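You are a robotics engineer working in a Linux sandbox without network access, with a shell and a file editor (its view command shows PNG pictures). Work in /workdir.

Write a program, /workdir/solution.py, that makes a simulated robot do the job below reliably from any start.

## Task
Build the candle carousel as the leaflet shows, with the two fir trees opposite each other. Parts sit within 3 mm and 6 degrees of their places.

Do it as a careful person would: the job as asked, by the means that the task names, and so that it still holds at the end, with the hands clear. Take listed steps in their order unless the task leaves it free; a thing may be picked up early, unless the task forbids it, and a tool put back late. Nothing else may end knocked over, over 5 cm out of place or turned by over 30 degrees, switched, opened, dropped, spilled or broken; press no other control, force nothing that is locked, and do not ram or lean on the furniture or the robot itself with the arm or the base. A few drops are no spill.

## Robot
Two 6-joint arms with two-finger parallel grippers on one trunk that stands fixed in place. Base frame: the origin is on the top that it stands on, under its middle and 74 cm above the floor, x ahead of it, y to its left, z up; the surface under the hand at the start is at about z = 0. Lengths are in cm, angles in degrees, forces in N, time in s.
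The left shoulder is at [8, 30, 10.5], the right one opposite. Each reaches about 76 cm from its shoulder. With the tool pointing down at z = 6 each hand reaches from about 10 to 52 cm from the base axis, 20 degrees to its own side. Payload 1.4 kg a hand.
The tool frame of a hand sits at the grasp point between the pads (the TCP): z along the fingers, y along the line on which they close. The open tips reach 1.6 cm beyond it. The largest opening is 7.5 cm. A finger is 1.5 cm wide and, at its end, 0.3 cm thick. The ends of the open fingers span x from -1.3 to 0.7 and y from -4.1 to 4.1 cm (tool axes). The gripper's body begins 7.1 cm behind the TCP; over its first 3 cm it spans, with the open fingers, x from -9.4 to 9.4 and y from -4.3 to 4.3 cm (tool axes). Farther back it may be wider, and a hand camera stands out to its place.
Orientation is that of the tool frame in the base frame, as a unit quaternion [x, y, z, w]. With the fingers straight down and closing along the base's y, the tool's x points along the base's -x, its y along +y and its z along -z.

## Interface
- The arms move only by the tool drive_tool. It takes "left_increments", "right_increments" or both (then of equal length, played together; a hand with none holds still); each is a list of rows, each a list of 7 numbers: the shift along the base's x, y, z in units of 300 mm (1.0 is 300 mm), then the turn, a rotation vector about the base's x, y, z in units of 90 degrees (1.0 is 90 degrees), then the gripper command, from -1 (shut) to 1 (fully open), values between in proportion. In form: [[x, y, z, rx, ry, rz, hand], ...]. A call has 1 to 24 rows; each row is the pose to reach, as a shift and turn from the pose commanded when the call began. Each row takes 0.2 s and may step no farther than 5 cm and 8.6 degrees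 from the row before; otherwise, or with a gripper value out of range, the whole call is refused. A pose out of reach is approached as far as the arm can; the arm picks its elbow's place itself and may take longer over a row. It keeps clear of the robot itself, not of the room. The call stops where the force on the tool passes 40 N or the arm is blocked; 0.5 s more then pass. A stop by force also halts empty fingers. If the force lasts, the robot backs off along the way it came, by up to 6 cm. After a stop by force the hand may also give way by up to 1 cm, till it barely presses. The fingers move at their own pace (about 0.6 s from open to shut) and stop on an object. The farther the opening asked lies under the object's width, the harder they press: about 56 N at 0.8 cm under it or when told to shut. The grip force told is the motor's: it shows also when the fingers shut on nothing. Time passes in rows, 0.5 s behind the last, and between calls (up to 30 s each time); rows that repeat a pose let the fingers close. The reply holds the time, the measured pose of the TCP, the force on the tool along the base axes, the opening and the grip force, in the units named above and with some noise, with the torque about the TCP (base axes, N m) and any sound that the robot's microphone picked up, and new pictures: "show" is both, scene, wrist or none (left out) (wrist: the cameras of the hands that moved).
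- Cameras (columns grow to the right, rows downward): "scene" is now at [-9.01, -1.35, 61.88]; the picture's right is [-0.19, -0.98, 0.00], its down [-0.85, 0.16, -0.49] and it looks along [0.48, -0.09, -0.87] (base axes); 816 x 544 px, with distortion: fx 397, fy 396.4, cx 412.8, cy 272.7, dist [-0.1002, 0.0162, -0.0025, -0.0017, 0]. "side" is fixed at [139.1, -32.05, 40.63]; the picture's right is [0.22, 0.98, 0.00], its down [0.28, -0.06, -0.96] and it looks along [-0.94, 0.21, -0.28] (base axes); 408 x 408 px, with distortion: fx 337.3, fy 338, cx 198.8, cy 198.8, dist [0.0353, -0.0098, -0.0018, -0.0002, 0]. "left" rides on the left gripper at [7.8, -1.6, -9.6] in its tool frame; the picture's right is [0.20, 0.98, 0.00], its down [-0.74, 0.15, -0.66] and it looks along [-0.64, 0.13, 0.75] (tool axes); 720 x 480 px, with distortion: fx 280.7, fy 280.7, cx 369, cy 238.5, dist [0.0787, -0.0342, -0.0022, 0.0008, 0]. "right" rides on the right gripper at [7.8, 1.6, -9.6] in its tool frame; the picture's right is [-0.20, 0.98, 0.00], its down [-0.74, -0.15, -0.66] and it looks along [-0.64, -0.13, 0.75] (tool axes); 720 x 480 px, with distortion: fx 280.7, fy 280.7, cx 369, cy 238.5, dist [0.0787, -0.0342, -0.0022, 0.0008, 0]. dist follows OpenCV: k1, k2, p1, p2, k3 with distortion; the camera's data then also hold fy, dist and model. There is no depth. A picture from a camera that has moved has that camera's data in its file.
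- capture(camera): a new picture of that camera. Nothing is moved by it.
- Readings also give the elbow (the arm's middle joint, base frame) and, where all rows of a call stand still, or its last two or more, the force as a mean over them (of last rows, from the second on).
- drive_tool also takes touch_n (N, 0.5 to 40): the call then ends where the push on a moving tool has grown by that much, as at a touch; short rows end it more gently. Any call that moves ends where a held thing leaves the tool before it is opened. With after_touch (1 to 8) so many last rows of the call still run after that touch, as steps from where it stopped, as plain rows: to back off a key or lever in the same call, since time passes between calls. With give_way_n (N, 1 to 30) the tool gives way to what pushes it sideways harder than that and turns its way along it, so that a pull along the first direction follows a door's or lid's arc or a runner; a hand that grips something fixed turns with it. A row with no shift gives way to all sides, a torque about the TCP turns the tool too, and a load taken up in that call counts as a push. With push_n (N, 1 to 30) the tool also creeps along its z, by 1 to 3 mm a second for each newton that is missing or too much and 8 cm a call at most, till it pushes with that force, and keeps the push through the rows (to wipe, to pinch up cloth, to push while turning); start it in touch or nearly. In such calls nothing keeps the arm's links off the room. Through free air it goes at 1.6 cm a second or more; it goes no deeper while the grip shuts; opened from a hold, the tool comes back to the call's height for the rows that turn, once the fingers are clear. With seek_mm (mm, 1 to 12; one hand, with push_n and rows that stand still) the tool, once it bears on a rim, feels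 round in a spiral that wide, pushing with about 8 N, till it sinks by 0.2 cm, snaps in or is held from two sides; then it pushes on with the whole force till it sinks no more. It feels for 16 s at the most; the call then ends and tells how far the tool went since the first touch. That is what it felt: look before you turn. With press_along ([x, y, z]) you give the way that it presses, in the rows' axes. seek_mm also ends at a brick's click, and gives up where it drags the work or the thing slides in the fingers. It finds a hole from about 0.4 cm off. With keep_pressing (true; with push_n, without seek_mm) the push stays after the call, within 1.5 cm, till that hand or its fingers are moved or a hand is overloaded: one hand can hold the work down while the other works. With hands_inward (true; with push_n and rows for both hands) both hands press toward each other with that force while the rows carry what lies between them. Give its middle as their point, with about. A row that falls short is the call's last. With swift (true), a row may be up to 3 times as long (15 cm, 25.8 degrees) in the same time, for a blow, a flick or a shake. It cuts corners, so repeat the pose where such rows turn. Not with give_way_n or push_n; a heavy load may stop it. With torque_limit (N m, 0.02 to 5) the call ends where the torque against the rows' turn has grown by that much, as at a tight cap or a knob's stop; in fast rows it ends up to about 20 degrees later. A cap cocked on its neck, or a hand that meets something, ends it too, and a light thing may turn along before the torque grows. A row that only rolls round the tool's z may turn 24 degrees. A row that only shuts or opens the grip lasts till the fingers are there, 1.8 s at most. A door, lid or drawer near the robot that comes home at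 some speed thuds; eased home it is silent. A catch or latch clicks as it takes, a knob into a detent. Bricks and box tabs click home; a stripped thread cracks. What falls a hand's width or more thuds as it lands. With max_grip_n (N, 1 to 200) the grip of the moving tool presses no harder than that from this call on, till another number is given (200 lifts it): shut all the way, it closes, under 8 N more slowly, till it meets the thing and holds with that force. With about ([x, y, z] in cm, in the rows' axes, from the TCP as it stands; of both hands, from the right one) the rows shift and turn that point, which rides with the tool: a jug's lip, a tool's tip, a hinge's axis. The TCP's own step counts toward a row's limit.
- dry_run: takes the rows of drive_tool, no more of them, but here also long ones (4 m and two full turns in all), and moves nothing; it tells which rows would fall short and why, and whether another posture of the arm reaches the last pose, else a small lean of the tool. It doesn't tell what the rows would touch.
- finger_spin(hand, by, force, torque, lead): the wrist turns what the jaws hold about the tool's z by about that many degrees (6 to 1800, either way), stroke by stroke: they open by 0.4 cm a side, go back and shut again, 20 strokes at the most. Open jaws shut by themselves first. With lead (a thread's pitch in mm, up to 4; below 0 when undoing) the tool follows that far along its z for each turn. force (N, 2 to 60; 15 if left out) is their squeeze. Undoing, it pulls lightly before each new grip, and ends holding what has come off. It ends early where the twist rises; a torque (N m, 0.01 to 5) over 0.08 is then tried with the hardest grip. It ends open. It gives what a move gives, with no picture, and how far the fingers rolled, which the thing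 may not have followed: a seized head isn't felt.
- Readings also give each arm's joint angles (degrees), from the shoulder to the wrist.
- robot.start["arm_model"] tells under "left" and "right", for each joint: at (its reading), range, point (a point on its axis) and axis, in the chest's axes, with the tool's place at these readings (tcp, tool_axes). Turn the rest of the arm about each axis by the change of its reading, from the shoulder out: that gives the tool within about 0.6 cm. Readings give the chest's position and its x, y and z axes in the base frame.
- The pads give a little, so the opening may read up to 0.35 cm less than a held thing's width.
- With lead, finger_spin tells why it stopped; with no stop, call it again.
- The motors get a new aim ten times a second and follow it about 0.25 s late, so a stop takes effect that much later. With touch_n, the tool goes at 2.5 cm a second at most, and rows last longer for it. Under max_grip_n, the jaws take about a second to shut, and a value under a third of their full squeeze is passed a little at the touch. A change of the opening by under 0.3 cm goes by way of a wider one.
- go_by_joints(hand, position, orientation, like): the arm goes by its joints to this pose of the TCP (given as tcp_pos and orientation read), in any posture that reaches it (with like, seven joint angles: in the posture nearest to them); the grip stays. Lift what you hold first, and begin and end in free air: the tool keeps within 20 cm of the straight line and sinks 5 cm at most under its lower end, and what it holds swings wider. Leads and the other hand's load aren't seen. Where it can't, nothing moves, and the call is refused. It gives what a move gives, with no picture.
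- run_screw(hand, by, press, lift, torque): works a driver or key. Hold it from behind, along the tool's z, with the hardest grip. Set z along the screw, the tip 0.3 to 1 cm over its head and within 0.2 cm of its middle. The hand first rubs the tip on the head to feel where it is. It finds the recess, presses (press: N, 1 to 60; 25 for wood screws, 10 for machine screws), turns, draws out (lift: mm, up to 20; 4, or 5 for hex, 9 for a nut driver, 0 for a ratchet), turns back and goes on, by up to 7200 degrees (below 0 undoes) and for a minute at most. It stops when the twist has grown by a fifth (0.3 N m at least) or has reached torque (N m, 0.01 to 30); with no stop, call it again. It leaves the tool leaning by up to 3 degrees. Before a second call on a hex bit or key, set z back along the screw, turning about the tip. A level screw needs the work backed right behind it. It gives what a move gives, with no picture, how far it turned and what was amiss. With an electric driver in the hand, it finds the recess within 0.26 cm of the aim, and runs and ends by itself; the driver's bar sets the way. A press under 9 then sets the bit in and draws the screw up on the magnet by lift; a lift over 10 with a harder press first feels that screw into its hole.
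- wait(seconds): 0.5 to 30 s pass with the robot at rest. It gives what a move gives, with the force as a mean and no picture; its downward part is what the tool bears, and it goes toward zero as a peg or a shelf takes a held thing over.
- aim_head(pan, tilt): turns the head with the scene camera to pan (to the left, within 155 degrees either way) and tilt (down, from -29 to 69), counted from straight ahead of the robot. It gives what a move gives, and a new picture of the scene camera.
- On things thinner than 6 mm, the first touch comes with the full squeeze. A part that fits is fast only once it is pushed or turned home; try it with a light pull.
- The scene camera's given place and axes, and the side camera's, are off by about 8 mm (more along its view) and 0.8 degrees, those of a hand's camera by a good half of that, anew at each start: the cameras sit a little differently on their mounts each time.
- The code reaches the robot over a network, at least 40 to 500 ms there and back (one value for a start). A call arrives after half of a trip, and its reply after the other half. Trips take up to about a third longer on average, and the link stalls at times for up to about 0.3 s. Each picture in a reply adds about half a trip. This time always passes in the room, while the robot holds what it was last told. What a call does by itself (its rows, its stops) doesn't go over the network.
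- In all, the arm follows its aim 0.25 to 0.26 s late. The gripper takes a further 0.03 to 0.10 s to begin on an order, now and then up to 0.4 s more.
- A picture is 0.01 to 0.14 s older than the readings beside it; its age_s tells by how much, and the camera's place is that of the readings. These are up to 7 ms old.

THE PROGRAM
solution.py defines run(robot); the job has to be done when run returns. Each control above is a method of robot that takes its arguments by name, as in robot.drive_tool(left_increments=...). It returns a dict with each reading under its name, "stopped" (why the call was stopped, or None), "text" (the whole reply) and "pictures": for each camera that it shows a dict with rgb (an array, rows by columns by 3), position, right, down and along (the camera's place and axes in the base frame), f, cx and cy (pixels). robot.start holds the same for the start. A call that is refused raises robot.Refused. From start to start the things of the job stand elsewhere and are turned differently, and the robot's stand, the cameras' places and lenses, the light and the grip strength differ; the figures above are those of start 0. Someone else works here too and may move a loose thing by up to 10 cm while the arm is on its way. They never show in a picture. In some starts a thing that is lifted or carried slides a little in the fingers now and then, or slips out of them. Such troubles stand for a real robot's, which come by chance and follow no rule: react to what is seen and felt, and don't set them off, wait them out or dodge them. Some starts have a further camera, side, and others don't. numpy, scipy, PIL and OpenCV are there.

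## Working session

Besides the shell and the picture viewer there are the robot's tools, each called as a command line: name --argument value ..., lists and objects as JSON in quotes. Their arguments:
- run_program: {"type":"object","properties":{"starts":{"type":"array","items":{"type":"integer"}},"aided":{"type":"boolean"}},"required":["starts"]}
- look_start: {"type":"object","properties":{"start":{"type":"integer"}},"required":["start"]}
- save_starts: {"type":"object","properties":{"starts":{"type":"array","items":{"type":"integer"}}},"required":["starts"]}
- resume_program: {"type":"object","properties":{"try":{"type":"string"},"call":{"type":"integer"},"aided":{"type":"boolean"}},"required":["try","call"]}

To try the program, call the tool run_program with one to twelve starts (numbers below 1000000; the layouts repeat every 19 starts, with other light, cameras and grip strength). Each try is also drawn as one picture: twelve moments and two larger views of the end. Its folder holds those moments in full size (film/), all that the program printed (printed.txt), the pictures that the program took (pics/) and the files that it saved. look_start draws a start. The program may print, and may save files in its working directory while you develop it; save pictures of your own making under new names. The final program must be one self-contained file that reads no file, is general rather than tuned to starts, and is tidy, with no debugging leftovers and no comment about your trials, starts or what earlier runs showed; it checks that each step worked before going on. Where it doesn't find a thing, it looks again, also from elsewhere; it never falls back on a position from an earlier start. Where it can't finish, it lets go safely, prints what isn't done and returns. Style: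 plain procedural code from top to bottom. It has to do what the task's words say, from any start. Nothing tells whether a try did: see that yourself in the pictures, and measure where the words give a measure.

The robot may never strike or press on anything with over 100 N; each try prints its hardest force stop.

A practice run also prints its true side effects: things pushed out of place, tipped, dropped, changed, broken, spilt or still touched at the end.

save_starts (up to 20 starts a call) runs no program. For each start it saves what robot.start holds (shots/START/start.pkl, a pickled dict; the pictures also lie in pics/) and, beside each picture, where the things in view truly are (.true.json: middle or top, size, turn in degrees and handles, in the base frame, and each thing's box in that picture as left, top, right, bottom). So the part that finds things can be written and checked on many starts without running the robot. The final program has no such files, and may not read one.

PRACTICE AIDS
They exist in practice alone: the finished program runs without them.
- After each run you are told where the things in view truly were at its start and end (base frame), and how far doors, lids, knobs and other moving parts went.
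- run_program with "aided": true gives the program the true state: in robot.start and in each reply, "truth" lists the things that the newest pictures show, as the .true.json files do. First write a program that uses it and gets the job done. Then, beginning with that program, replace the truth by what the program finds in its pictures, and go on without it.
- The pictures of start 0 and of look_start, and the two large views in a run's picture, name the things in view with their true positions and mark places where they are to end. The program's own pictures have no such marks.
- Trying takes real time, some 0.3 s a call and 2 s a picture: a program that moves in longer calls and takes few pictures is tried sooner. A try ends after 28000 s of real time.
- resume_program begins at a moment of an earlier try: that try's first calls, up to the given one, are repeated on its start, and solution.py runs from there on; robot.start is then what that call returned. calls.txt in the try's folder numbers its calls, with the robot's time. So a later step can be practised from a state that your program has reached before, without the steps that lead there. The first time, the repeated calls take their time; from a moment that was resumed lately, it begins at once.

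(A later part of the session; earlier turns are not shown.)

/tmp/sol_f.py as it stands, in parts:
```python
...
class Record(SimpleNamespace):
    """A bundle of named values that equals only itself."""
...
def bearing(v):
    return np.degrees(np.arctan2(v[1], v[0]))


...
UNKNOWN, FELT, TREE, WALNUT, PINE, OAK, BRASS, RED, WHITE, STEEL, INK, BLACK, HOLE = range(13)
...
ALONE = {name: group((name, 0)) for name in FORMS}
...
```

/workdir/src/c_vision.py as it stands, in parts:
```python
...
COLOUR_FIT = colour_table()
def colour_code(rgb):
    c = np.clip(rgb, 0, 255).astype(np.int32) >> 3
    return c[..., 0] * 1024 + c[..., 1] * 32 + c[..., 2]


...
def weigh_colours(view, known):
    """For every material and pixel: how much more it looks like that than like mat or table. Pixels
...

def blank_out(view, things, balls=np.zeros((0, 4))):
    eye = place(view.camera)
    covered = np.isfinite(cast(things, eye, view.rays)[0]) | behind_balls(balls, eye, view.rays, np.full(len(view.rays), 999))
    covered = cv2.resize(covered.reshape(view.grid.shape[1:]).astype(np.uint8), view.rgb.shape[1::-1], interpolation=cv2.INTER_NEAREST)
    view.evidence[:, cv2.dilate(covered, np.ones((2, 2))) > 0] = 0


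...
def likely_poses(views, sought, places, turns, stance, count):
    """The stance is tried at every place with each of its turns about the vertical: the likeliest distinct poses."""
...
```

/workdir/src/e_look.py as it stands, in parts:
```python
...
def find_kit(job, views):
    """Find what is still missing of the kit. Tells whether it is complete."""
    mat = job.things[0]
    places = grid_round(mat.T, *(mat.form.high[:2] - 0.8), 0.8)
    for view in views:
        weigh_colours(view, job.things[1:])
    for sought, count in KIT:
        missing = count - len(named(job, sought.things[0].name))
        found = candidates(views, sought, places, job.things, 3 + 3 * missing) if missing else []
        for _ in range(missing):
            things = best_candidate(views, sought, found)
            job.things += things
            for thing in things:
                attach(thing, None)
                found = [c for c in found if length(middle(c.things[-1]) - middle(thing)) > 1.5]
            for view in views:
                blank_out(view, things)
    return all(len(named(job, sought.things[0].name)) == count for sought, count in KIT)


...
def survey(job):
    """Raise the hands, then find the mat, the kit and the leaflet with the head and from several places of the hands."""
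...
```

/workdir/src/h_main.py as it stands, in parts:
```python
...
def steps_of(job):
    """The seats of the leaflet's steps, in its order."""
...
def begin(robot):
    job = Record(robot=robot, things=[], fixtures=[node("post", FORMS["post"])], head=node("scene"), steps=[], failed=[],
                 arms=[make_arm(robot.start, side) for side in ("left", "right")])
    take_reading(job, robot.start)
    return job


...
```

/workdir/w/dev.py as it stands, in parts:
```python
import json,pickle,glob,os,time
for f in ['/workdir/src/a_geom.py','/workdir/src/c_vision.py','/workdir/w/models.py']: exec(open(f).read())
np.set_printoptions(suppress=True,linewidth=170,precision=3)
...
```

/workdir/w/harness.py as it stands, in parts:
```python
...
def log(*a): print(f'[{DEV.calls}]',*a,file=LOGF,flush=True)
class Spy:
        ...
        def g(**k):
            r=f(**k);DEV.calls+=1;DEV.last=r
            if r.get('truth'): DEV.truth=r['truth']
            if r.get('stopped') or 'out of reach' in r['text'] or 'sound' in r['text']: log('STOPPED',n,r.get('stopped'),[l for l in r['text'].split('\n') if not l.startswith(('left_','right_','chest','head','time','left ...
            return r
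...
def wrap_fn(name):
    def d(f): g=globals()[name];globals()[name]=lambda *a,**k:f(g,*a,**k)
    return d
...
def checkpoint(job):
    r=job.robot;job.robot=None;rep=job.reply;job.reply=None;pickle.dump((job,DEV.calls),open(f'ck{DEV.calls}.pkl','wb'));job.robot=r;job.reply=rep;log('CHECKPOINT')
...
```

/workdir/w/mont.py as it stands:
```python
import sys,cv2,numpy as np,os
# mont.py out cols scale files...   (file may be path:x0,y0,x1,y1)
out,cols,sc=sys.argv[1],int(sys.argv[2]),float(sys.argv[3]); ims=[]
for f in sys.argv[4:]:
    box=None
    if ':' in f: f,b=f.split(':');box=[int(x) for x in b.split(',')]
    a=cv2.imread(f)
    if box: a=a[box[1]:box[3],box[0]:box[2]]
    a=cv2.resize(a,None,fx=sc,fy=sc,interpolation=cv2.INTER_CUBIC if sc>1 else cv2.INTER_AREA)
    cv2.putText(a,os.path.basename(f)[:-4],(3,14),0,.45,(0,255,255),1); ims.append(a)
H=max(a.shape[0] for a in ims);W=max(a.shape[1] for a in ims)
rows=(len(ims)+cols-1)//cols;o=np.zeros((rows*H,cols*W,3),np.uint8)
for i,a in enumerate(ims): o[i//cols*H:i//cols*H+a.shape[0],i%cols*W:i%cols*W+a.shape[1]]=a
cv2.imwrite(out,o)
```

```bash
cd /workdir; cat src/f_plan.py src/g_work.py
```

```text
# ---------------------------------------------------------------- planning a grip and a view

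# The point of the pads that is put on a part's grip point.
PAD = np.array([0.2, 0, 0.9])


def grip(height, width, pitches, force=25, lift=2.0, spread=0.8):
    """How high a part is gripped, its width there, the hand's pitches, and how far it is lifted to come free."""
    return Record(height=height, width=width, pitches=pitches, force=force, lift=lift, opening=width + 2 * spread)


GRIPS = dict(
    turntable=grip(7.5, 1.5, (55, 60), force=35, lift=3.0),
    tree=grip(1.45, 2.44, (48, 44, 52), spread=0.6),
    snowman=grip(1.45, 2.38, (48, 44, 52), spread=0.6),
    toadstool=grip(1.45, 2.5, (48, 44, 52), spread=0.6),
    candle=grip(4.0, 1.4, (35, 25, 45, 52)),
    pillar=grip(7.5, 1.5, (35, 45, 25, 55)),
    crossbar=grip(1.0, 2.4, (45, 50), force=35, spread=0.7),
    hub=grip(3.55, 1.58, (35, 45, 52), force=35),
    vane=grip(1.95, 1.16, (40, 44, 48, 52, 35), force=45, spread=0.6, lift=1.5),
)
NOT_ROUND = ("crossbar", "vane")
# A vane far away is gripped farther along its stem, and the fingers swing it about its peg: (cm, degrees).
VANE_HOLDS = [(1.0, 0), (1.0, 12), (1.0, 24), (1.5, 24), (1.5, 35), (2.1, 35), (2.1, 45), (2.8, 35), (2.8, 45)]
# The height and the width at which the turntable and the hub are gripped to be turned.
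TURN_GRIPS = dict(turntable=(8.4, 1.5), hub=(4.45, 1.58))
PLENTY = 1.6


def grip_pose(point, heading, pitch):
    return tool_pose(point, heading, pitch) @ pose(-PAD)


def drawn_back(T):
    return raised(backed(T, 2.5), 1.5)


def seat_pose(seat):
    return pose(apply(world(seat.carrier), seat.T[:3, 3]), world(seat.square_to)[:3, :3] @ seat.T[:3, :3])


def headings(arm, name, T):
    """The headings from which the arm might grip a part that is at T, the most natural first."""
    straight = heading_to(arm, T[:3, 3])
    if name in NOT_ROUND:
        return [straight + wrap(bearing(T[:, 0]) + 180 - straight, PERIODS[name])]
    return straight + np.array([0, 12, -12, 24, -24, 36, -36, 48, -48, 60, -60])


def room_at(arm, poses, in_hand, around):
    """The arm's least clearance in these tool poses, where the fingers need less; far below zero if one is out of reach."""
    least, fingers = 3.0, 2 * len(FINGER_BALLS)
    for T in poses:
        q = joints_for(arm, T)
        if q is None:
            return -9.0
        least = min(least, 2.5 * clearance(moved_balls(T, in_hand[:fingers]), around), room_in(arm, q, in_hand[fingers:], around),
                    np.abs(q[:, None] - arm.limits).min() / 10)
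    return least


def without_other_arm(job, arm, but=None):
    return obstacles(job, arm, but)[0], np.array([[0, 0, -99.0, 0]])


def best_of(options):
    """Of (room, choice) pairs in order of preference: the first with plenty of room, or else about the roomiest."""
    best = (-99, None)
    for rank, (room, choice) in enumerate(options):
        best = max(best, (min(room, PLENTY) - 0.02 * rank, choice), key=lambda option: option[0])
        if room >= PLENTY:
            break
    return best


def grasp(plan, swung=False):
    """The hand's pose for taking the part where it now stands, or once the fingers have swung it."""
    W = world(plan.part)
    heading = headings(plan.arm, plan.part.name, W)[0] + plan.turn
    return grip_pose(apply(W @ about_z(plan.swing * swung), plan.at), heading, plan.pitch)


def ways_to_take(job, arm, part, pitch):
    """Plans for taking the part with this arm and pitch, each with the room that it has."""
    how, around = GRIPS[part.name], without_other_arm(job, arm, part)
    options = np.array(headings(arm, part.name, world(part)))
    holds = [(0, 0, turn) for turn in options - options[0]]
    if part.name == "vane":
        side = np.sign(heading_to(arm, place(part)) - options[0])
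        holds = [(along, side * swing, side * swing) for along, swing in VANE_HOLDS]
    for along, swing, turn in holds:
        plan = Record(arm=arm, part=part, pitch=pitch, at=np.array([along, 0, how.height]), swing=swing, turn=turn,
                      opening=how.opening + 0.06 * abs(swing))
        poses = [grasp(plan), drawn_back(grasp(plan)), grasp(plan, True), raised(grasp(plan, True), how.lift)]
        yield room_at(arm, poses, hand_balls(arm, plan.opening), around), plan


def ways_to_set(job, plan, seat):
    """Headings for setting the part at its seat, each with the room that it has."""
    arm, S = plan.arm, seat_pose(seat)
    in_hand, around = hand_balls(arm, GRIPS[plan.part.name].opening), without_other_arm(job, arm, plan.part)
    for heading in headings(arm, plan.part.name, S):
        G = grip_pose(apply(S, plan.at), heading, plan.pitch)
        yield room_at(arm, [G, drawn_back(G), raised(G, (seat.first or seat).top + 1.3)], in_hand, around), heading


def plan_carry(job, part, seat=None):
    """Choose arm, pitch and headings for taking the part and, if a seat is given, for setting it there.
    Plans that have failed count less."""
    plans = []
    for arm in sorted(job.arms, key=lambda arm: length(place(part) - arm.points[0])):
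        for pitch in GRIPS[part.name].pitches:
            take_room, plan = best_of(ways_to_take(job, arm, part, pitch))
            set_room, plan.put = best_of(ways_to_set(job, plan, seat)) if seat and take_room > 0 else (take_room, None)
            plan.room = min(take_room, set_room)
            plan.merit = plan.room + 0.2 * (take_room + set_room) - 0.02 * len(plans) - 0.4 * job.failed.count((part, arm, pitch))
            plans.append(plan)
    return max(plans, key=lambda plan: plan.merit)


def watch(job, arm, spot, poses):
    """Bring this hand's camera where it sees the spot from the side while the other hand is in those poses."""
    worker, things = other(job, arm), obstacles(job, arm)[0]
    busy = hand_balls(worker, worker.gap + 1.5, held(worker))
    postures = [q for q in [worker.q] + [joints_for(worker, T) for T in poses] if q is not None]
    around = things, np.vstack([arm_balls(worker, q, busy) for q in postures])
    ghost = node("ghost", PALM, None, poses[0])
    hiding = things + [ghost] + [node("ghost", finger.form, ghost, finger.T) for finger in worker.fingers]
    first_sight = unit((spot - apply(poses[0], worker.camera.T[:3, 3])) * [1, 1, 0])

    def merit(T):
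        C = T @ arm.camera.T
        sight, local = spot - C[:3, 3], apply(inverse(C), spot)
        aside = unit(np.cross(sight, UP))
        rays = sight + np.array([aside * a + UP * b - unit(sight) * 1.5 for a in (-1, 0, 1) for b in (-0.6, 0.2, 1)])
        own = [node("own", finger.form, None, T @ pose((0, sign * OPEN / 2, 0))) for finger, sign in zip(arm.fingers, (1, -1))]
        seen = np.mean(cast(hiding + own, C[:3, 3], unit(rays))[0] > length(rays) - 0.3)
        framed = abs(local[0]) < 0.6 * local[2] and -0.6 * local[2] < local[1] < 0.1 * local[2]
        return framed * (2 * seen + abs(aside @ first_sight)) - length(sight) / 30 + 0.15 * (T is arm.hand.T)

    options = [view_pose(arm, spot, turn, distance, height)
               for turn in (0, 15, -15, 30, -30, 45, -45) for distance in (17, 21, 26, 32) for height in (2, 5, 9)]
    for T in sorted([arm.hand.T] + options, key=merit, reverse=True) + [arm.rest]:
        if room_at(arm, [T], hand_balls(arm, OPEN), around) > 1.8:
            if T is not arm.hand.T or arm.opening < OPEN:
                travel(job, arm, T, OPEN)
            return
    raise Trouble(f"no place for the {arm.side} hand to watch from")


def make_way(job, arm, poses):
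    """Send the other arm to rest if it is in the way of these poses."""
    idle = other(job, arm)
    if room_at(arm, poses, hand_balls(arm, OPEN), ([], balls_now(idle))) < min(1.5, room_at(arm, poses, hand_balls(arm, OPEN), ([], without_other_arm(job, arm)[1]))):
        travel(job, idle, idle.rest)


# ---------------------------------------------------------------- taking a part

def in_the_hand(arm, shift, turn):
    """A held part slides along the pads and turns about the line between them more than otherwise."""
    return freedom(arm.load, (shift, shift / 4, shift), (turn / 3, turn, turn / 3), inverse(arm.load.T))


def play_of(thing, turn=3):
    """How a thing may have moved, with those under it: the base slides, the turntable and the hub turn and lean."""
    if thing.name == "mat":
        return []
    if thing.name == "base":
        return [on_the_mat(thing, 0.05, 0.2)]
    if thing.parent is None:
        return [on_the_mat(thing, 0.25)]
    if thing.name in TURN_GRIPS:
        return play_of(thing.parent) + [freedom(thing, 0.02, (0.5, 0.5, turn), pose((0, 0, 1)))]
    return play_of(thing.parent) + [freedom(thing, (0.1, 0.1, 0.3), 2)]


def look_at(job, arms, thing, more=()):
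    """Look at a thing that may have turned about its axis by any angle."""
    edges = look(job, arms, play_of(thing) + list(more))
    if thing.name in TURN_GRIPS and abs(find_turn([e.view for e in edges], thing, job.things)) > 0:
        edges = look(job, arms, play_of(thing) + list(more))
    return edges


def come_near(job, plan):
    """Bring the hand over the part and see that it is still there. Tells whether the plan still holds."""
    arm, part, near = plan.arm, plan.part, drawn_back(grasp(plan))
    make_way(job, arm, [grasp(plan), near])
    stand_offs = [raised(backed(near, back), up) for back, up in ((3, 5), (0, 7), (6, 3), (0, 4), (3, 1), (0, 0))]
    in_hand, around = hand_balls(arm, plan.opening), obstacles(job, arm)
    travel(job, arm, best_of((room_at(arm, [T], in_hand, around), T) for T in stand_offs)[1], plan.opening)
    if check_places(job):
        return False
    for closer in (True, False):
        edges = look_at(job, [arm], part)
        if is_missing(edges, part):
            seek(job, part, [edges[0].view])
            return False
        if closer:
            travel(job, arm, drawn_back(grasp(plan)))
    return True


def take(job, plan):
    """From just before it, grip the part and lift it free."""
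    arm, part, how = plan.arm, plan.part, GRIPS[plan.part.name]
    for within in (0.12, 0.08, 0.08):
        settle(job, arm, grasp(plan), within, tries=2)
        look(job, [arm], play_of(part))
        miss = twist_between(arm.hand.T, grasp(plan))[:3] @ arm.hand.T[:3, :3]
        if abs(miss[1]) < 0.14 and length(miss) < 0.22:
            break
    if plan.swing:
        settle(job, arm, grasp(plan, True), 0.1, tries=2)
    set_fingers(job, arm, 0, max_grip_n=how.force)
    if abs(arm.gap + 0.1 - how.width) > 0.45:
        raise Trouble(f"the fingers did not close on the {part.name}")
    W, lift = world(part) @ about_z(plan.swing), how.lift + 0.4
    plan.origin = seat_on(part.name, job.things[0], (0, 0, 0), lift - 1)
    plan.origin.T, plan.heading = inverse(job.things[0].T) @ W, bearing(arm.hand.T[:, 1]) - 90
    attach(part, arm.hand, W)
    part.T[1, 3] -= apply(part.T, plan.at)[1]
    arm.load = part
    slide(job, arm, raised(arm.hand.T, lift))
    look_at_load(job, arm, [arm], [])


def look_at_load(job, arm, arms, freedoms):
    """Find how the part lies in the fingers, also if it has slid a long way."""
    for shift, turn in ((0.25, 3), (0.8, 12)):
        if arm.gap < GRIPS[arm.load.name].width / 3:
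            raise Trouble(f"the {arm.load.name} has slipped out")
        edges = look(job, arms, freedoms + [in_the_hand(arm, shift, turn)])
        if support(edges, arm.load)[0] > 0.4:
            break
    return edges


# ---------------------------------------------------------------- setting a part in

def seat_on(name, carrier, at, depth, turn=0.0, square_to=None, first=None):
    """A place for a part's origin on its carrier, and how far it slides in to get there. A part may
    have to be threaded on to another seat first."""
    return Record(name=name, carrier=carrier, T=about_z(turn, at), top=depth, square_to=square_to or carrier, first=first, part=None)


def aim(plan, seat, height):
    """The hand's pose that holds its part this high over the seat."""
    S, hand = seat_pose(seat) @ pose((0, 0, height)), inverse(plan.part.T)
    turn = plan.put + 90 - bearing(S[:, 0]) - bearing(hand[:, 1])
    if plan.part.name in NOT_ROUND:
        turn -= wrap(turn, PERIODS[plan.part.name])
    return S @ about_z(turn) @ hand


def off_seat(part, seat):
    """How far a part is beside its seat and over it (cm), and how much it is turned from it (degrees)."""
    M = inverse(seat_pose(seat)) @ world(part)
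    turn = wrap(bearing(M[:, 0]), PERIODS[part.name]) * (part.name in NOT_ROUND) if part.name in PERIODS else 0
    return Record(beside=length(M[:2, 3]), over=M[2, 3], angle=np.hypot(lean(M), turn))


def line_up(job, plan, seat):
    """Look and correct till the part hangs just over its seat."""
    for _ in range(5):
        off = off_seat(plan.part, seat)
        if off.beside < 0.1 and off.angle < 1.5 and seat.top < off.over < seat.top + 0.6:
            return
        settle(job, plan.arm, aim(plan, seat, seat.top + 0.3))
        look(job, job.arms, play_of(seat.carrier) + [in_the_hand(plan.arm, 0.12, 1.5)])


def press(job, plan, seat, height, wiggle=0.0):
    """Send the part to this height over its seat, straight or round a small circle. Tells how high it stays."""
    T = aim(plan, seat, height)
    if wiggle:
        follow(job, plan.arm, [pose((*p, 0)) @ T for p in circle(wiggle, range(0, 420, 60))] + [T])
    else:
        slide(job, plan.arm, T, step=0.3)
    return off_seat(plan.part, seat).over


def press_home(job, plan, seat):
    """Lower the part in short steps, so that it never presses hard, and wiggle it where it sticks."""
    height = min(off_seat(plan.part, seat).over, seat.top + 0.1)
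    for _ in range(5):
        target = max(height - 0.65, -0.5)
        reached = press(job, plan, seat, target)
        if reached > max(height - 0.35, 0.12):
            reached = press(job, plan, seat, target, 0.17)
        if reached > height - 0.35 or (reached < 0.12 and target < -0.25):
            return
        height = reached


def insert(job, plan, seat):
    """Bring the part on to its seat, and see that it got there. Tells whether it is at least well in."""
    for attempt in range(7):
        off = off_seat(plan.part, seat)
        if off.over > seat.top - 0.3 or off.beside > 0.35 or attempt % 3 == 2:
            if off.over < seat.top + 0.2:
                slide(job, plan.arm, raised(plan.arm.hand.T, seat.top + 0.4 - off.over))
            line_up(job, plan, seat)
        press_home(job, plan, seat)
        look(job, job.arms, play_of(seat.carrier) + [in_the_hand(plan.arm, 0.15, 2)])
        off = off_seat(plan.part, seat)
        if off.beside < 0.35 and off.over < (0.18 if attempt < 3 else seat.top - 0.45):
            return True
    return False


def let_go(job, plan, seat):
    """Ease the push, open the fingers and draw the hand back."""
    arm, part = plan.arm, plan.part
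    slide(job, arm, raised(arm.hand.T, -0.15))
    set_fingers(job, arm, GRIPS[part.name].opening)
    arm.load = None
    attach(part, None if seat.carrier.name == "mat" else seat.carrier)
    slide(job, arm, drawn_back(arm.hand.T))


def set_in(job, plan, seat):
    """Carry the part to its seat, with the other hand's camera watching, and leave it there."""
    arm, first = plan.arm, seat.first or seat
    for _ in range(3):
        over = aim(plan, first, first.top + 1.3)
        watch(job, other(job, arm), apply(seat_pose(first), (0, 0, first.top)),
              [aim(plan, seat, seat.top), aim(plan, seat, 0), over, drawn_back(aim(plan, seat, 0))])
        travel(job, arm, over)
        if not check_places(job):
            break
    edges = look_at_load(job, arm, job.arms, play_of(first.carrier))
    if seat.carrier.name in TURN_GRIPS and seat.T[:2, 3].any() and find_turn([e.view for e in edges], seat.carrier, job.things):
        look(job, job.arms, play_of(seat.carrier))
    for stage in [seat.first] * bool(seat.first) + [seat]:
        if not insert(job, plan, stage):
            raise Trouble(f"the {plan.part.name} does not go in")
    let_go(job, plan, seat)


def sits(job, part, seat):
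    """Look whether a part is on its seat."""
    edges = look(job, job.arms, play_of(seat.carrier) + [freedom(part, (0.1, 0.1, 0.3), 2)])
    off = off_seat(part, seat)
    return not is_missing(edges, part) and np.hypot(off.beside, off.over) < 0.27 and off.angle < 5.5


def turn_carrier(job, carrier, angle):
    """Grip the turntable or the hub at its axis, swing the hand round with it and let go."""
    height, width = TURN_GRIPS[carrier.name]

    def swing(heading, pitch, count):
        return [grip_pose(apply(world(carrier), (0, 0, height)), heading + a, pitch) for a in np.linspace(0, angle, count)]

    def options():
        for arm in sorted(job.arms, key=lambda arm: length(place(carrier) - arm.points[0])):
            for pitch in (45, 55, 35):
                for shift in (0, 15, -15):
                    heading = heading_to(arm, place(carrier)) + shift - angle / 2
                    poses = [T for G in swing(heading, pitch, 3) for T in (G, backed(G, 3))]
                    yield room_at(arm, poses, hand_balls(arm, width + 1.3), without_other_arm(job, arm, carrier)), (arm, heading, pitch, poses)

    room, (arm, heading, pitch, poses) = best_of(options())
    if room < 0:
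        raise Trouble(f"no room to turn the {carrier.name}")
    watch(job, other(job, arm), apply(world(carrier), (0, 0, DISC_TOP)), poses)
    travel(job, arm, poses[1], width + 1.3)
    look(job, job.arms, play_of(carrier))
    settle(job, arm, swing(heading, pitch, 1)[0], 0.08)
    set_fingers(job, arm, 0, max_grip_n=15)
    if abs(arm.gap + 0.1 - width) > 0.45:
        raise Trouble(f"the fingers did not close on the {carrier.name}")
    follow(job, arm, swing(heading, pitch, 2 + int(abs(angle) / 4))[1:])
    carrier.T = carrier.T @ about_z(angle)
    set_fingers(job, arm, width + 1.3)
    slide(job, arm, backed(arm.hand.T, 3))
    look_at(job, job.arms, carrier)
```

```bash
cd /workdir; cat src/h_main.py w/harness.py; for f in w/x0.py w/x7.py w/xf.py w/fake.py w/t30.py w/lg w/util.py; do echo "### $f"; cat $f; done
```

```text
# ---------------------------------------------------------------- the job

def steps_of(job):
    """The seats of the leaflet's steps, in its order."""
    base, turntable, hub = (named(job, name)[0] for name in ("base", "turntable", "hub"))
    spindle = seat_on("crossbar", turntable, (0, 0, 15.3), 1.8, square_to=base)
    spindle.top, spindle.T = 0.65, pose((0, 0, 16.45))
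    return [
        [seat_on("turntable", base, (0, 0, 2.41), 1.68)],
        [seat_on(name, turntable, (*peg, DISC_TOP), 0.72) for name, peg in zip(("tree", "snowman", "tree", "toadstool"), PEGS)],
        [seat_on("candle", base, (*cup, 2.38), 1.45) for cup in CUPS],
        [seat_on("pillar", base, (*socket, 2.58), 1.2) for socket in SOCKETS],
        [seat_on("crossbar", base, (0, 0, 15.3), 1.2, first=spindle)],
        [seat_on("hub", turntable, (0, 0, 15.57), 1.5)],
        [seat_on("vane", hub, (*circle(2.15, [turn])[0], 1.6), 0.94, turn) for turn in range(0, 360, 60)],
    ]


def waiting_parts(job, name):
    """The parts of this kind that have no seat yet, the nearest to an arm first."""
    parts = [part for part in named(job, name) if not any(seat.part is part for step in job.steps for seat in step)]
    return sorted(parts, key=lambda part: min(length(place(part) - arm.points[0]) for arm in job.arms))


def choose(job, seats):
    """The plan for filling one of these seats next. A seat on the turntable or the hub is turned toward the arm."""
    carrier = seats[0].carrier
    if carrier.name in TURN_GRIPS and seats[0].T[:2, 3].any():
        arms = {name: plan_carry(job, waiting_parts(job, name)[0]).arm for name in {seat.name for seat in seats}}

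        def angle_of(seat):
            return wrap(heading_to(arms[seat.name], place(carrier)) + 180 - bearing(seat_pose(seat)[:3, 3] - place(carrier)))
        seat = min(seats, key=lambda seat: abs(angle_of(seat)))
        for _ in range(3):
            if abs(angle_of(seat)) > 22:
                turn_carrier(job, carrier, np.clip(angle_of(seat), -95, 95))
        return plan_carry(job, waiting_parts(job, seat.name)[0], seat), seat
    hardest = min(seats, key=lambda seat: plan_carry(job, waiting_parts(job, seat.name)[0], seat).merit)
    return best_of((plan.room, plan) for part in waiting_parts(job, hardest.name) for plan in [plan_carry(job, part, hardest)])[1], hardest


def recover(job, plan):
    """After a step that failed: put back what is still held, free the hands, and find what got away."""
    for arm in job.arms:
        part = arm.load
        if part and arm.gap > GRIPS[part.name].width / 3:
            plan.put = plan.heading
            slide(job, arm, raised(arm.hand.T, 2))
            set_in(job, plan, plan.origin)
        elif arm.opening == 0:
            arm.load = None
            set_fingers(job, arm, min(OPEN, arm.gap + 2))
            slide(job, arm, drawn_back(arm.hand.T))
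            if part:
                attach(part, None)
                seek(job, part, [capture(job, job.head)])


def fill_a_seat(job, seats):
    """Fill one of these seats, with several tries."""
    for _ in range(6):
        plan = None
        try:
            plan, seat = choose(job, seats)
            if plan.room < 0.2:
                raise Trouble(f"no room to carry the {plan.part.name}")
            if not come_near(job, plan):
                continue
            take(job, plan)
            set_in(job, plan, seat)
            if sits(job, plan.part, seat):
                seat.part = plan.part
                return
            raise Trouble(f"the {plan.part.name} does not sit right")
        except Trouble as trouble:
            print("Trying again:", trouble)
            job.failed += [(plan.part, plan.arm, plan.pitch)] if plan else []
            recover(job, plan)
    raise Trouble(f"no {seats[0].name} could be set in")


def build(job):
    for step in job.steps:
        while any(seat.part is None for seat in step):
            fill_a_seat(job, [seat for seat in step if seat.part is None])


def begin(robot):
    job = Record(robot=robot, things=[], fixtures=[node("post", FORMS["post"])], head=node("scene"), steps=[], failed=[],
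                 arms=[make_arm(robot.start, side) for side in ("left", "right")])
    take_reading(job, robot.start)
    return job


def run(robot):
    job = begin(robot)
    try:
        survey(job)
        job.steps = steps_of(job)
        build(job)
        go_to_rest(job)
        print("The carousel is built.")
    except Trouble as trouble:
        print("Not finished:", trouble)

exec(open('/workdir/w/util.py').read())
LOGF=open('log.txt','a');DEV=Record(calls=0,truth=None,last=None,seen={},job=None,t0=time.time())
def log(*a): print(f'[{DEV.calls}]',*a,file=LOGF,flush=True)
class Spy:
    def __init__(s,r): s._r=r;s.start=r.start;s.Refused=r.Refused
    def __getattr__(s,n):
        f=getattr(s._r,n)
        def g(**k):
            r=f(**k);DEV.calls+=1;DEV.last=r
            if r.get('truth'): DEV.truth=r['truth']
            if r.get('stopped') or 'out of reach' in r['text'] or 'sound' in r['text']: log('STOPPED',n,r.get('stopped'),[l for l in r['text'].split('\n') if not l.startswith(('left_','right_','chest','head','time','left joints','right joints'))])
            return r
        return g
def truth_of(name):
    return ' '.join(f"<{t['centre']} {t['yaw']:.0f} t{t['tilt']} {t['foot_top_z']}>" for t in DEV.truth or [] if name in t['name'] and (len([u for u in DEV.truth if name in u['name']])<2 or t['foot_top_z'][0]>1.2))
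def deg(t): return t*np.repeat([1,57.3],3)
def off(part,seat): o=off_seat(part,seat);return f'b{o.beside:.2f} z{o.over:.2f} a{o.angle:.1f}'
def wrap_fn(name):
    def d(f): g=globals()[name];globals()[name]=lambda *a,**k:f(g,*a,**k)
    return d
@wrap_fn('look')
def _(g,job,arms,freedoms=()):
    before=[x.hand.T.copy() for x in arms];F=[f.node.T.copy() for f in freedoms];E=g(job,arms,freedoms);tag=sys._getframe(2).f_code.co_name
    for x,B,e in zip(arms,before,E):
        draw(e.view,E,f'v{DEV.calls:03d}{x.side[0]}.jpg',box=(0,0,720,400),flip=True)
        log('look',tag,x.side,'found',int(e.found.sum()),'of',int(e.weight.sum()),'moved',deg(twist_between(B,x.hand.T)),'rest',deg(x.last_miss))
    if freedoms: log(' ',tag,*[f"{f.node.name[:5]}{deg(twist_between(T,f.node.T)).round(2)[[0,1,2]]}{np.degrees(length(twist_between(T,f.node.T)[3:])):.1f} s{support(E,f.node)[0]:.2f}/{support(E,f.node)[1]:.0f}" for f,T in list(zip(freedoms,F))[-2:]])
    return E
@wrap_fn('press')
def _(g,job,plan,seat,h,w=0):
    b=off(plan.part,seat);r=g(job,plan,seat,h,w);log('press',b,'>',round(h,2),'w'*bool(w),'>',off(plan.part,seat),job.reply[plan.arm.side+'_contact_force']);return r
@wrap_fn('choose')
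def _(g,job,seats):
    p,s=g(job,seats);log('PLAN',p.part.name,place(p.part)[:2].round(1),p.arm.side,'pitch',p.pitch,'turn',round(p.turn),'at',p.at[0],'put',round(p.put or 0),'room',round(p.room,2),'seat',seat_pose(s)[:2,3].round(1));return p,s
@wrap_fn('set_fingers')
def _(g,job,arm,o,**k):
    g(job,arm,o,**k)
    if o==0: log('shut',arm.side,arm.gap,job.reply[arm.side+'_grasp_force'])
@wrap_fn('sits')
def _(g,job,part,seat):
    r=g(job,part,seat);log('SITS' if r else 'NOT SITTING',part.name,off(part,seat),truth_of(part.name),'t',job.reply['time_s'],'real',round(time.time()-DEV.t0));return r
@wrap_fn('turn_carrier')
def _(g,job,c,a):
    y=bearing(world(c)[:,0]);t=truth_of(c.name);g(job,c,a);log('TURNED',c.name,round(a),round(wrap(bearing(world(c)[:,0])-y)),t,truth_of(c.name))
@wrap_fn('find_again')
def _(g,job,t,views,reach):
    p=place(t);r=g(job,t,views,reach);log('FIND AGAIN',t.name,[v.camera.name for v in views],r,p.round(1),place(t).round(1),truth_of(t.name));return r
@wrap_fn('measure')
def _(g,views,targets,things):
    E=g(views,targets,things)
    if sys._getframe(2).f_code.co_name=='check_places':
        S=sorted((round(support(E,t)[0],2),round(support(E,t)[1]),t.name) for t in targets if support(E,t)[1]>10);log('check',S[:2])
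        if S and S[0][0]<.3: draw(views[0],E,f'v{DEV.calls:03d}s.jpg')
    return E
@wrap_fn('recover')
def _(g,job,plan):
    log('TROUBLE',sys.exc_info()[1]);g(job,plan)
@wrap_fn('fill_a_seat')
def _(g,job,seats):
    DEV.job=job;checkpoint(job);g(job,seats)
@wrap_fn('draw_map')
def _(g,job,scene,shots):
    def err(tag):
        TR=true_layout();G=TR[1].T@about_z(180*(abs(wrap(bearing(job.things[1].T[:3,0])-135))>90))@inverse(job.things[1].T)
        log(tag,job.things[1].T[:2,3],' '.join(f"{t.name[:4]} {min(length(u.T[:2,3]-(G@t.T)[:2,3]) for u in TR if u.name==t.name):.2f}" for t in job.things if 'ring' not in t.name),[(f.T[:2,3],round(bearing(f.T[:,0]))) for f in job.fixtures[1:]])
    err('MAP0');g(job,scene,shots);err('MAP');A=job.things+job.fixtures[1:]
    for k,v in enumerate([scene]+shots): draw(v,measure([v],A,A),f'm{k}.jpg',flip=k>0)
@wrap_fn('plan_path')
def _(g,job,arm,goal,gap):
    try: return g(job,arm,goal,gap)
    except Trouble:
        around,in_hand=obstacles(job,arm),hand_balls(arm,max(gap,arm.gap),held(arm))
        for q in(arm.q,goal):
            B=arm_balls(arm,q,in_hand);T=true_pose(arm,q)
            log('NOPATH',arm.side,q.round(),T[:3,3],[(t.name,round(c,2)) for t in around[0] for c in[(distance_to(t,B[:,:3])-B[:,3]).min()] if c<2],'other',round(clearance(B,([],around[1])),2))
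        raise
Record.__reduce__=lambda s:(SimpleNamespace,(),s.__dict__)
class Unp(pickle.Unpickler):
    def find_class(s,m,n): return Record if n=='SimpleNamespace' else super().find_class(m,n)
def checkpoint(job):
    r=job.robot;job.robot=None;rep=job.reply;job.reply=None;pickle.dump((job,DEV.calls),open(f'ck{DEV.calls}.pkl','wb'));job.robot=r;job.reply=rep;log('CHECKPOINT')
def restore(robot,path):
    job,DEV.calls=Unp(open(path if path[0]=='/' else '/workdir/runs/'+path,'rb')).load();job.robot=robot
    for t in job.things+job.fixtures: t.form=FORMS.get(t.name,t.form)
    for new,old in zip(sum(steps_of(job),[]),sum(job.steps,[])): old.__dict__.update({k:v for k,v in new.__dict__.items() if k!='part'})
    if 'left_tcp_pos' in robot.start: take_reading(job,robot.start)
    else: job.reply=dict(time_s=0)
    return job
_run=run
def run(robot):
    import traceback
    try: globals().get('run_',_run)(Spy(robot))
    except Exception as e: log('CRASH',traceback.format_exc()[-1800:].replace('\n','\n[%d]'%DEV.calls));print('CRASH',repr(e)[:200])
### w/x0.py
### w/x7.py
def run_(robot):
    job=begin(robot);survey(job);job.steps=steps_of(job);checkpoint(job);log('real',time.time()-DEV.t0)
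### w/xf.py
def run_(robot):
    global check_places,is_missing,find_turn,support
    job=begin(robot);job.things=true_layout();job.fixtures.append(node('leaflet',FORMS['leaflet'],None,about_z(39,(47.5,-44.5,0))))
    check_places=lambda job:False;is_missing=lambda *a:False;find_turn=lambda *a:0;support=lambda *a:(1,99)
    job.head.T=camera_pose(robot.start['pictures']['scene'])
    for arm in job.arms:
        arm.rest=tool_pose(place(arm.hand)*[1,1,0]+[0,0,REST_HEIGHT],heading_to(arm,place(arm.hand)),35);slide(job,arm,arm.rest,step=2)
        for k in range(4): learn_errors(arm,arm.q,arm.hand.T,Record(basis=np.eye(6)*.01,doubt=np.eye(6)))
    job.steps=steps_of(job);build(job);go_to_rest(job)
### w/fake.py
# smoke test: ideal arms, pictures are blank so every fit stays where it is.  usage: python3 w/fake.py START
import sys,os,pickle,time,numpy as np
st=int(sys.argv[1]);d=f'/tmp/fake_start{st}';os.makedirs(d,exist_ok=True);os.chdir(d)
for f in os.listdir('.'): os.remove(f)
G={};exec(compile(open(os.environ.get('SOL','/workdir/solution.py')).read(),'solution.py','exec'),G);globals().update({k:v for k,v in G.items() if not k.startswith('__')})
class Fake:
    class Refused(Exception): pass
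    def __init__(s):
        s.start=pickle.load(open('/workdir/shots/1/start.pkl','rb'));s.r=dict(s.start);s.rows=0;s.calls=0;s.pics=0
        s.arm={k:make_arm(s.start,k) for k in('left','right')};s.cmd={k:read_pose(s.start,k) for k in s.arm}
    def drive_tool(s,**k):
        s.calls+=1;n=0
        for side,a in s.arm.items():
            rows=k.get(side+'_increments')
            if not rows: continue
            assert 1<=len(rows)<=24;P=s.cmd[side];n=len(rows)
            for r in rows:
                T=twisted(s.cmd[side],np.array(r[:6])*np.repeat([30,np.pi/2],3));t=twist_between(P,T);P=T
                assert length(t[:3])<=5 and np.degrees(length(t[3:]))<=8.6 and -1<=r[6]<=1,(t,r)
                q=solve_joints(a,T,a.q,truly=False);assert q is not None;a.q=q
            s.cmd[side]=T;s.r[side+'_tcp_pos']=list(T[:3,3]);s.r[side+'_orientation']=list(Rotation.from_matrix(T[:3,:3]).as_quat())
            s.r[side+'_joint angles']=list(np.insert(a.q,2,0));s.r[side+'_finger_gap']=max((r[6]+1)*3.75,1.3)
        s.rows+=n;s.r['text']='';return dict(s.r)
    def capture(s,camera):
        s.pics+=1;p=dict(s.start['pictures'][camera]);p['rgb']=p['rgb']*0+100;return dict(pictures={camera:p},text='')
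    def wait(s,seconds): return dict(s.r)
r=Fake()
if len(sys.argv)>2:
    ck=Unp(open('/workdir/runs/'+sys.argv[2],'rb')).load()[0]
    for a in ck.arms: r.arm[a.side].q=a.q;r.cmd[a.side]=a.command;r.drive_tool(**{a.side+'_increments':[[0]*6+[1]]})
    r.start=dict(r.r)
t=time.time()
try: G['run'](r)
finally: print('calls',r.calls,'rows',r.rows,'pics',r.pics,'cpu',round(time.time()-t))
### w/t30.py
exec(open('/workdir/w/dev2.py').read())
TR=true_layout()
class Rb:
    def __init__(s,st): s.start=st
    def aim_head(s,**k): return s.start
for n in sys.argv[1:]:
    st=pickle.load(open(f'shots/{n}/start.pkl','rb'));job=dev_job(Rb(st));job.head=node('scene');job.things=[];t=time.time()
    v=find_mat(job);_b=best_candidate;S=[]
    def best_candidate(views,sought,found):
        m=np.sort(likeness(views,sought,np.array([c.things[0].T for c in found]))+[c.share for c in found]);S.append(f'{sought.things[-1].name[:4]} {m[-1]:.2f}>{m[-2]:.2f}'.replace('0.','.'));return _b(views,sought,found)
    ok=find_kit(job,[v]);best_candidate=_b
    G=TR[0].T@about_z(180*(abs(wrap(bearing(job.things[0].T[:3,0])-135))>90))@inverse(job.things[0].T)
    o=[]
    for th in job.things[1:]:
        if 'ring' in th.name or th.name=='stand': continue
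        W=G@th.T;b=min((u for u in TR if u.name==th.name),key=lambda u:length(u.T[:2,3]-W[:2,3]))
        o.append(f"{th.name[:4]} {length(b.T[:2,3]-W[:2,3]):.1f}"+(f"/{wrap(bearing(W[:3,0])-bearing(b.T[:3,0]),PERIODS[th.name]):.0f}" if th.name in('base','crossbar','vane','rack') else ''))
    print(n,ok,round(time.time()-t),job.things[0].T[:2,3],' '.join(o),'\n   ',*S)
    draw(v,measure([v],job.things,job.things),'w/a.png',box=(150,0,700,450))
### w/lg
#!/bin/bash
# lg RUNDIR [from] [to]: compact log
python3 - "$@" <<'P'
import sys,re
d=sys.argv[1];a=int(sys.argv[2]) if len(sys.argv)>2 else 13;b=int(sys.argv[3]) if len(sys.argv)>3 else 9999;looks=len(sys.argv)>4
for l in open(f'/workdir/runs/{d}/log.txt'):
    m=re.match(r'\[(\d+)\]',l)
    if not m or not a<=int(m[1])<=b or (' look ' in l and not looks) or 'CHECKP' in l: continue
    l=re.sub(r'np\.float64|array','',l);l=re.sub(r'(\d\.\d\d)\d+',r'\1',l);l=re.sub(r'\b0\.(\d)',r'.\1',l);l=re.sub(r' +',' ',l).replace('[ ','[').replace(' ]',']').replace(', ',' ')
    print(l.rstrip()[:190])
P
### w/util.py
import json,pickle,glob,os,time,sys
np.set_printoptions(suppress=True,linewidth=170,precision=2)
def loadpic(path):
    c=json.load(open(path[:-4]+'.json')); c['rgb']=cv2.imread(path)[:,:,::-1].copy(); return c
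def draw(view,all_edges,path=None,sc=2,box=None,flip=False):
    a=cv2.resize((255*(np.clip(view.rgb[:,:,::-1],0,255)/255)**.8).astype(np.uint8),None,fx=sc,fy=sc,interpolation=cv2.INTER_CUBIC)
    for e in all_edges:
        if e.view is not view or not len(e.owner): continue
        px=(project(view,edge_points(e))+.5)*sc-.5; f=getattr(e,'found',e.weight)/e.weight
        for p,w in zip(px,f): cv2.circle(a,tuple(np.rint(p*8).astype(int)),6,(0,255,255) if w>.4 else (255,0,255),-1,cv2.LINE_AA,3)
    if box: a=a[box[1]*sc:box[3]*sc,box[0]*sc:box[2]*sc]
    if flip: a=a[::-1,::-1]
    if path: cv2.imwrite(path,a)
    return a
def tile(ims,cols,path):
    H=max(a.shape[0] for a in ims);W=max(a.shape[1] for a in ims)
    o=np.zeros(((len(ims)+cols-1)//cols*H,cols*W,3),np.uint8)
    for i,a in enumerate(ims): o[i//cols*H:i//cols*H+a.shape[0],i%cols*W:i%cols*W+a.shape[1]]=a
    cv2.imwrite(path,o)
def true_layout():
    N=[];add=lambda n,x,y,z=.7,a=135:N.append(node(n,FORMS[n],None,about_z(a,(x,y,z))))
    add('mat',43.1,-7.75);add('base',41,-9.9);add('turntable',23.3,-2.8);add('stand',23.3,-2.8)
    add('tree',35.4,7.1);add('tree',31.5,11);add('snowman',27.6,14.8);add('toadstool',23.7,18.7)
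    for x,y in[(40.7,12.4),(36.8,16.3),(32.9,20.2),(29,24)]: add('candle',x,y);add('candle_ring',x,y)
    for x,y in[(15.6,2.8),(11.3,7.1)]: add('pillar',x,y,.9);add('pillar_ring',x,y)
    add('crossbar',24.4,8.8);add('hub',59.04,-7.4)
    for cx,cy in((70.75,-17.6),(60.52,-27.87)):
        for k in(-1,0,1): add('vane',cx+4.95*k,cy-4.95*k,1.1,-135)
        add('rack',cx,cy,.7,-135)
    return N
def dev_job(robot,start=None):
    start=start or robot.start
    job=Record(robot=robot,things=true_layout(),fixtures=[node('post',shape(lathe(BLACK,[(0,0),(6,0),(6,12),(3,12),(3,70),(0,70)])))],arms=[make_arm(start,s) for s in('left','right')])
    take_reading(job,start);return job
def named(job,n): return [t for t in job.things if t.name==n]
```

```bash
cd /workdir; ls runs/019_start2 runs/019_start2/pics | tr '\n' ' '; cat w/dev2.py; w/lg 019_start2 0 99; python3 w/mont.py w/a.png 3 0.6 runs/019_start2/pics/*scene*.png runs/019_start2/pics/*left.png runs/019_start2/pics/*right.png
```

```text
runs/019_start2: calls.txt ck16.pkl film film.png log.txt m0.jpg m1.jpg m2.jpg m3.jpg m4.jpg m5.jpg m6.jpg pics printed.txt solution.py v006l.jpg v008r.jpg v010l.jpg v012l.jpg v014r.jpg v016r.jpg  runs/019_start2/pics: 000_left.json 000_left.png 000_right.json 000_right.png 000_scene.json 000_scene.png 000_side.json 000_side.png 004_scene.json 004_scene.png 005_scene.json 005_scene.png 008_left.json 008_left.png 010_right.json 010_right.png 013_left.json 013_left.png 016_left.json 016_left.png 018_right.json 018_right.png 021_right.json 021_right.png import json,pickle,glob,os,time,sys
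for f in sorted(glob.glob('/workdir/src/*.py')): exec(compile(open(f).read(),f,'exec'))
exec(open('/workdir/w/util.py').read())
[16] MAP0 [42.34 -9.74] mat .07 base .00 stan .06 turn .06 rack .15 vane .11 vane .15 vane .19 rack .12 vane .07 vane .12 vane .18 cros .16 hub .11 cand .24 cand .15 cand .13 cand .12 pill .
[16] MAP [42.33 -9.7] mat .02 base .00 stan .07 turn .09 rack .02 vane .04 vane .05 vane .07 rack .05 vane .03 vane .04 vane .08 cros .02 hub .03 cand .06 cand .04 cand .03 cand .05 pill .09
[16] real 116.78
```

View /workdir/w/a.png

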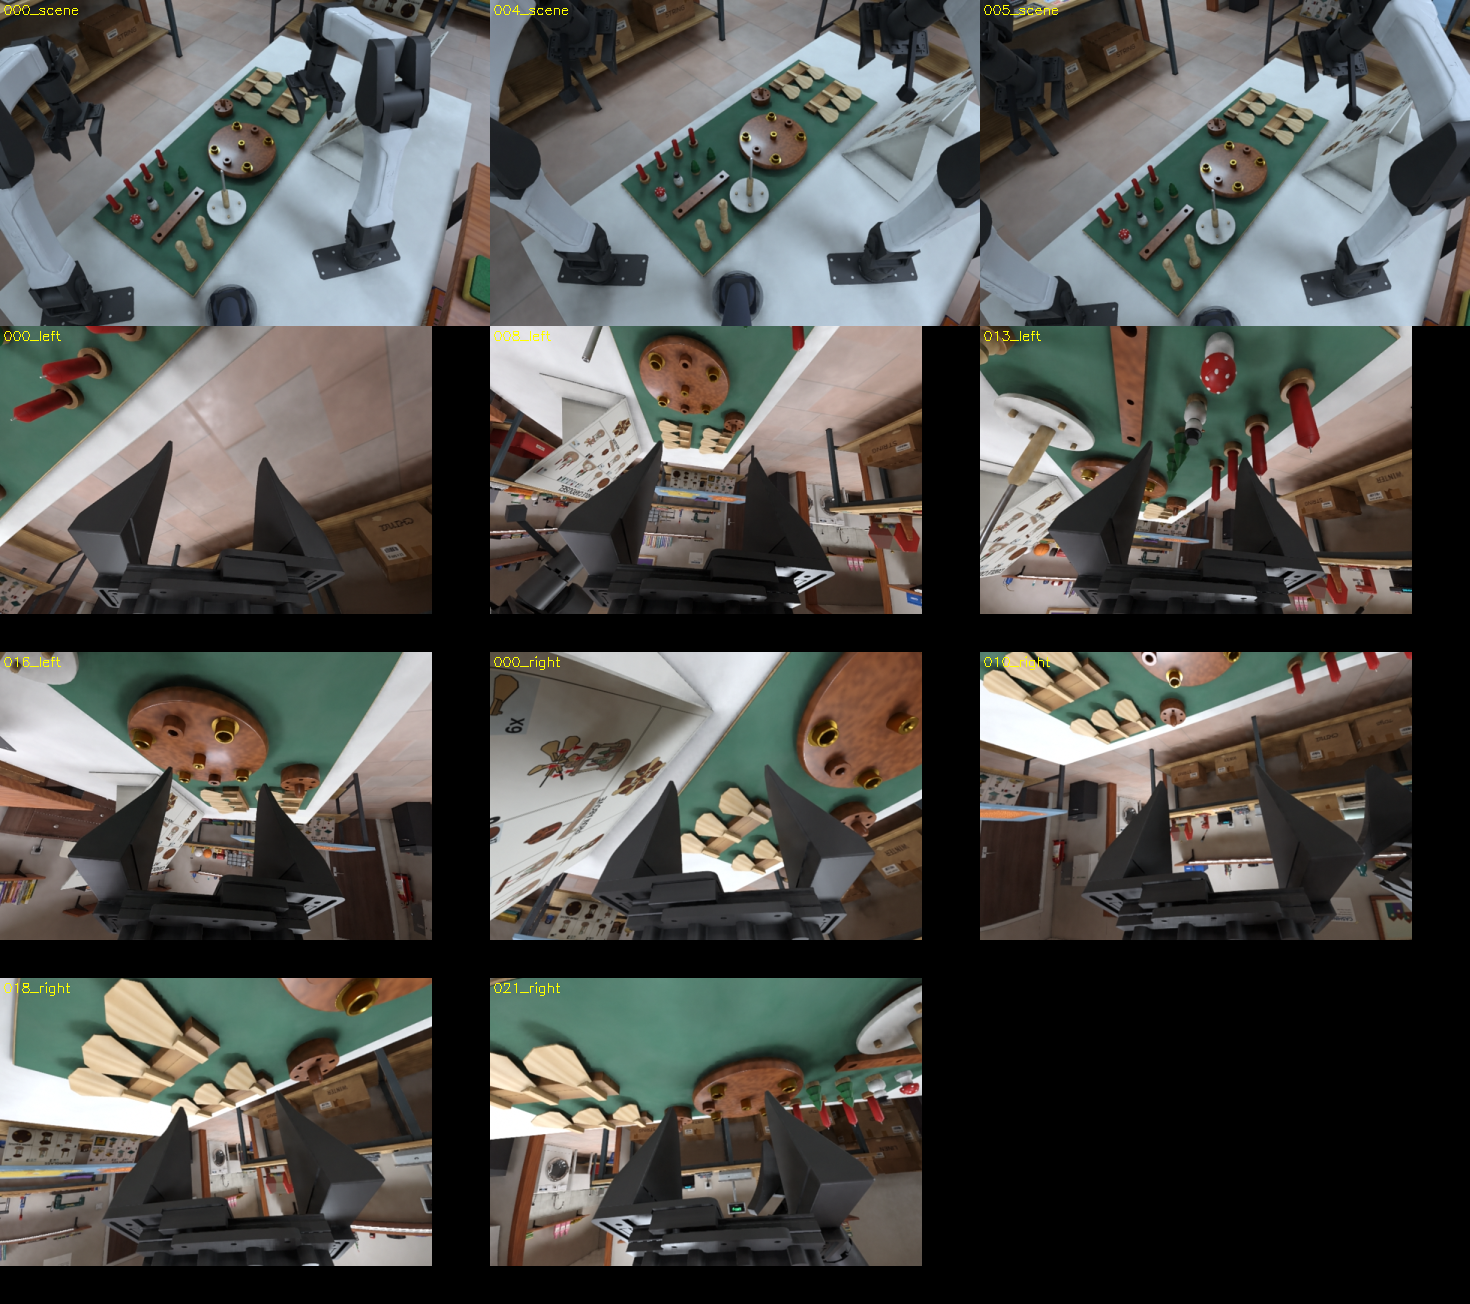

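```bash
cd /workdir; python3 - <<'E'
import re
p='src/e_look.py';s=open(p).read()
s=s.replace('''    for view in views:
        weigh_colours(view, job.things[1:])
    T = likely_poses(views, ALONE["leaflet"], places''','''    for view in views:
        weigh_print(view, job.things[1:])
    T = likely_poses(views, ALONE["leaflet"], places''')
open(p,'w').write(s)
p='src/c_vision.py';s=open(p).read()
s=s.replace('''def blank_out(view''','''def weigh_print(view, known):
    """The same for a printed sheet: ink is what is darker than white paper all round it."""
    weigh_colours(view, known)
    shown = view.evidence[FELT] != 0
    paper = cv2.morphologyEx(view.rgb, cv2.MORPH_CLOSE, np.ones((25, 25)))
    white, ink = COLOUR_FIT[WHITE, colour_code(paper)], np.clip(3 - 3 * view.rgb[..., 2] / (paper[..., 2] + 1), 0, 1)
    view.evidence[INK], view.evidence[WHITE], view.evidence[FELT] = 4 * white * ink * shown, (white * (1 - ink) - 1) * shown, 0


def blank_out(view''')
open(p,'w').write(s)
E
cat > w/x7.py <<'E'
@wrap_fn('find_leaflet')
def _(g,job,views):
    r=g(job,views);V=[]
    for v in views:
        u=Record(**{k:getattr(v,k) for k in('camera','hiders','balls','rgb','focal','centre','dist')});V.append(u)
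    pickle.dump((job.things,V),open(f'leaf{len(views)}.pkl','wb'));log('LEAFLET',r,[(f.T[:2,3]-job.things[1].T[:2,3]+[41,-9.9],round(bearing(f.T[:,0]))) for f in job.fixtures[1:]]);return r
def run_(robot):
    job=begin(robot);survey(job);job.steps=steps_of(job);checkpoint(job);log('real',time.time()-DEV.t0)
E
./mk w/x7.py
```

```text
(no output)
```

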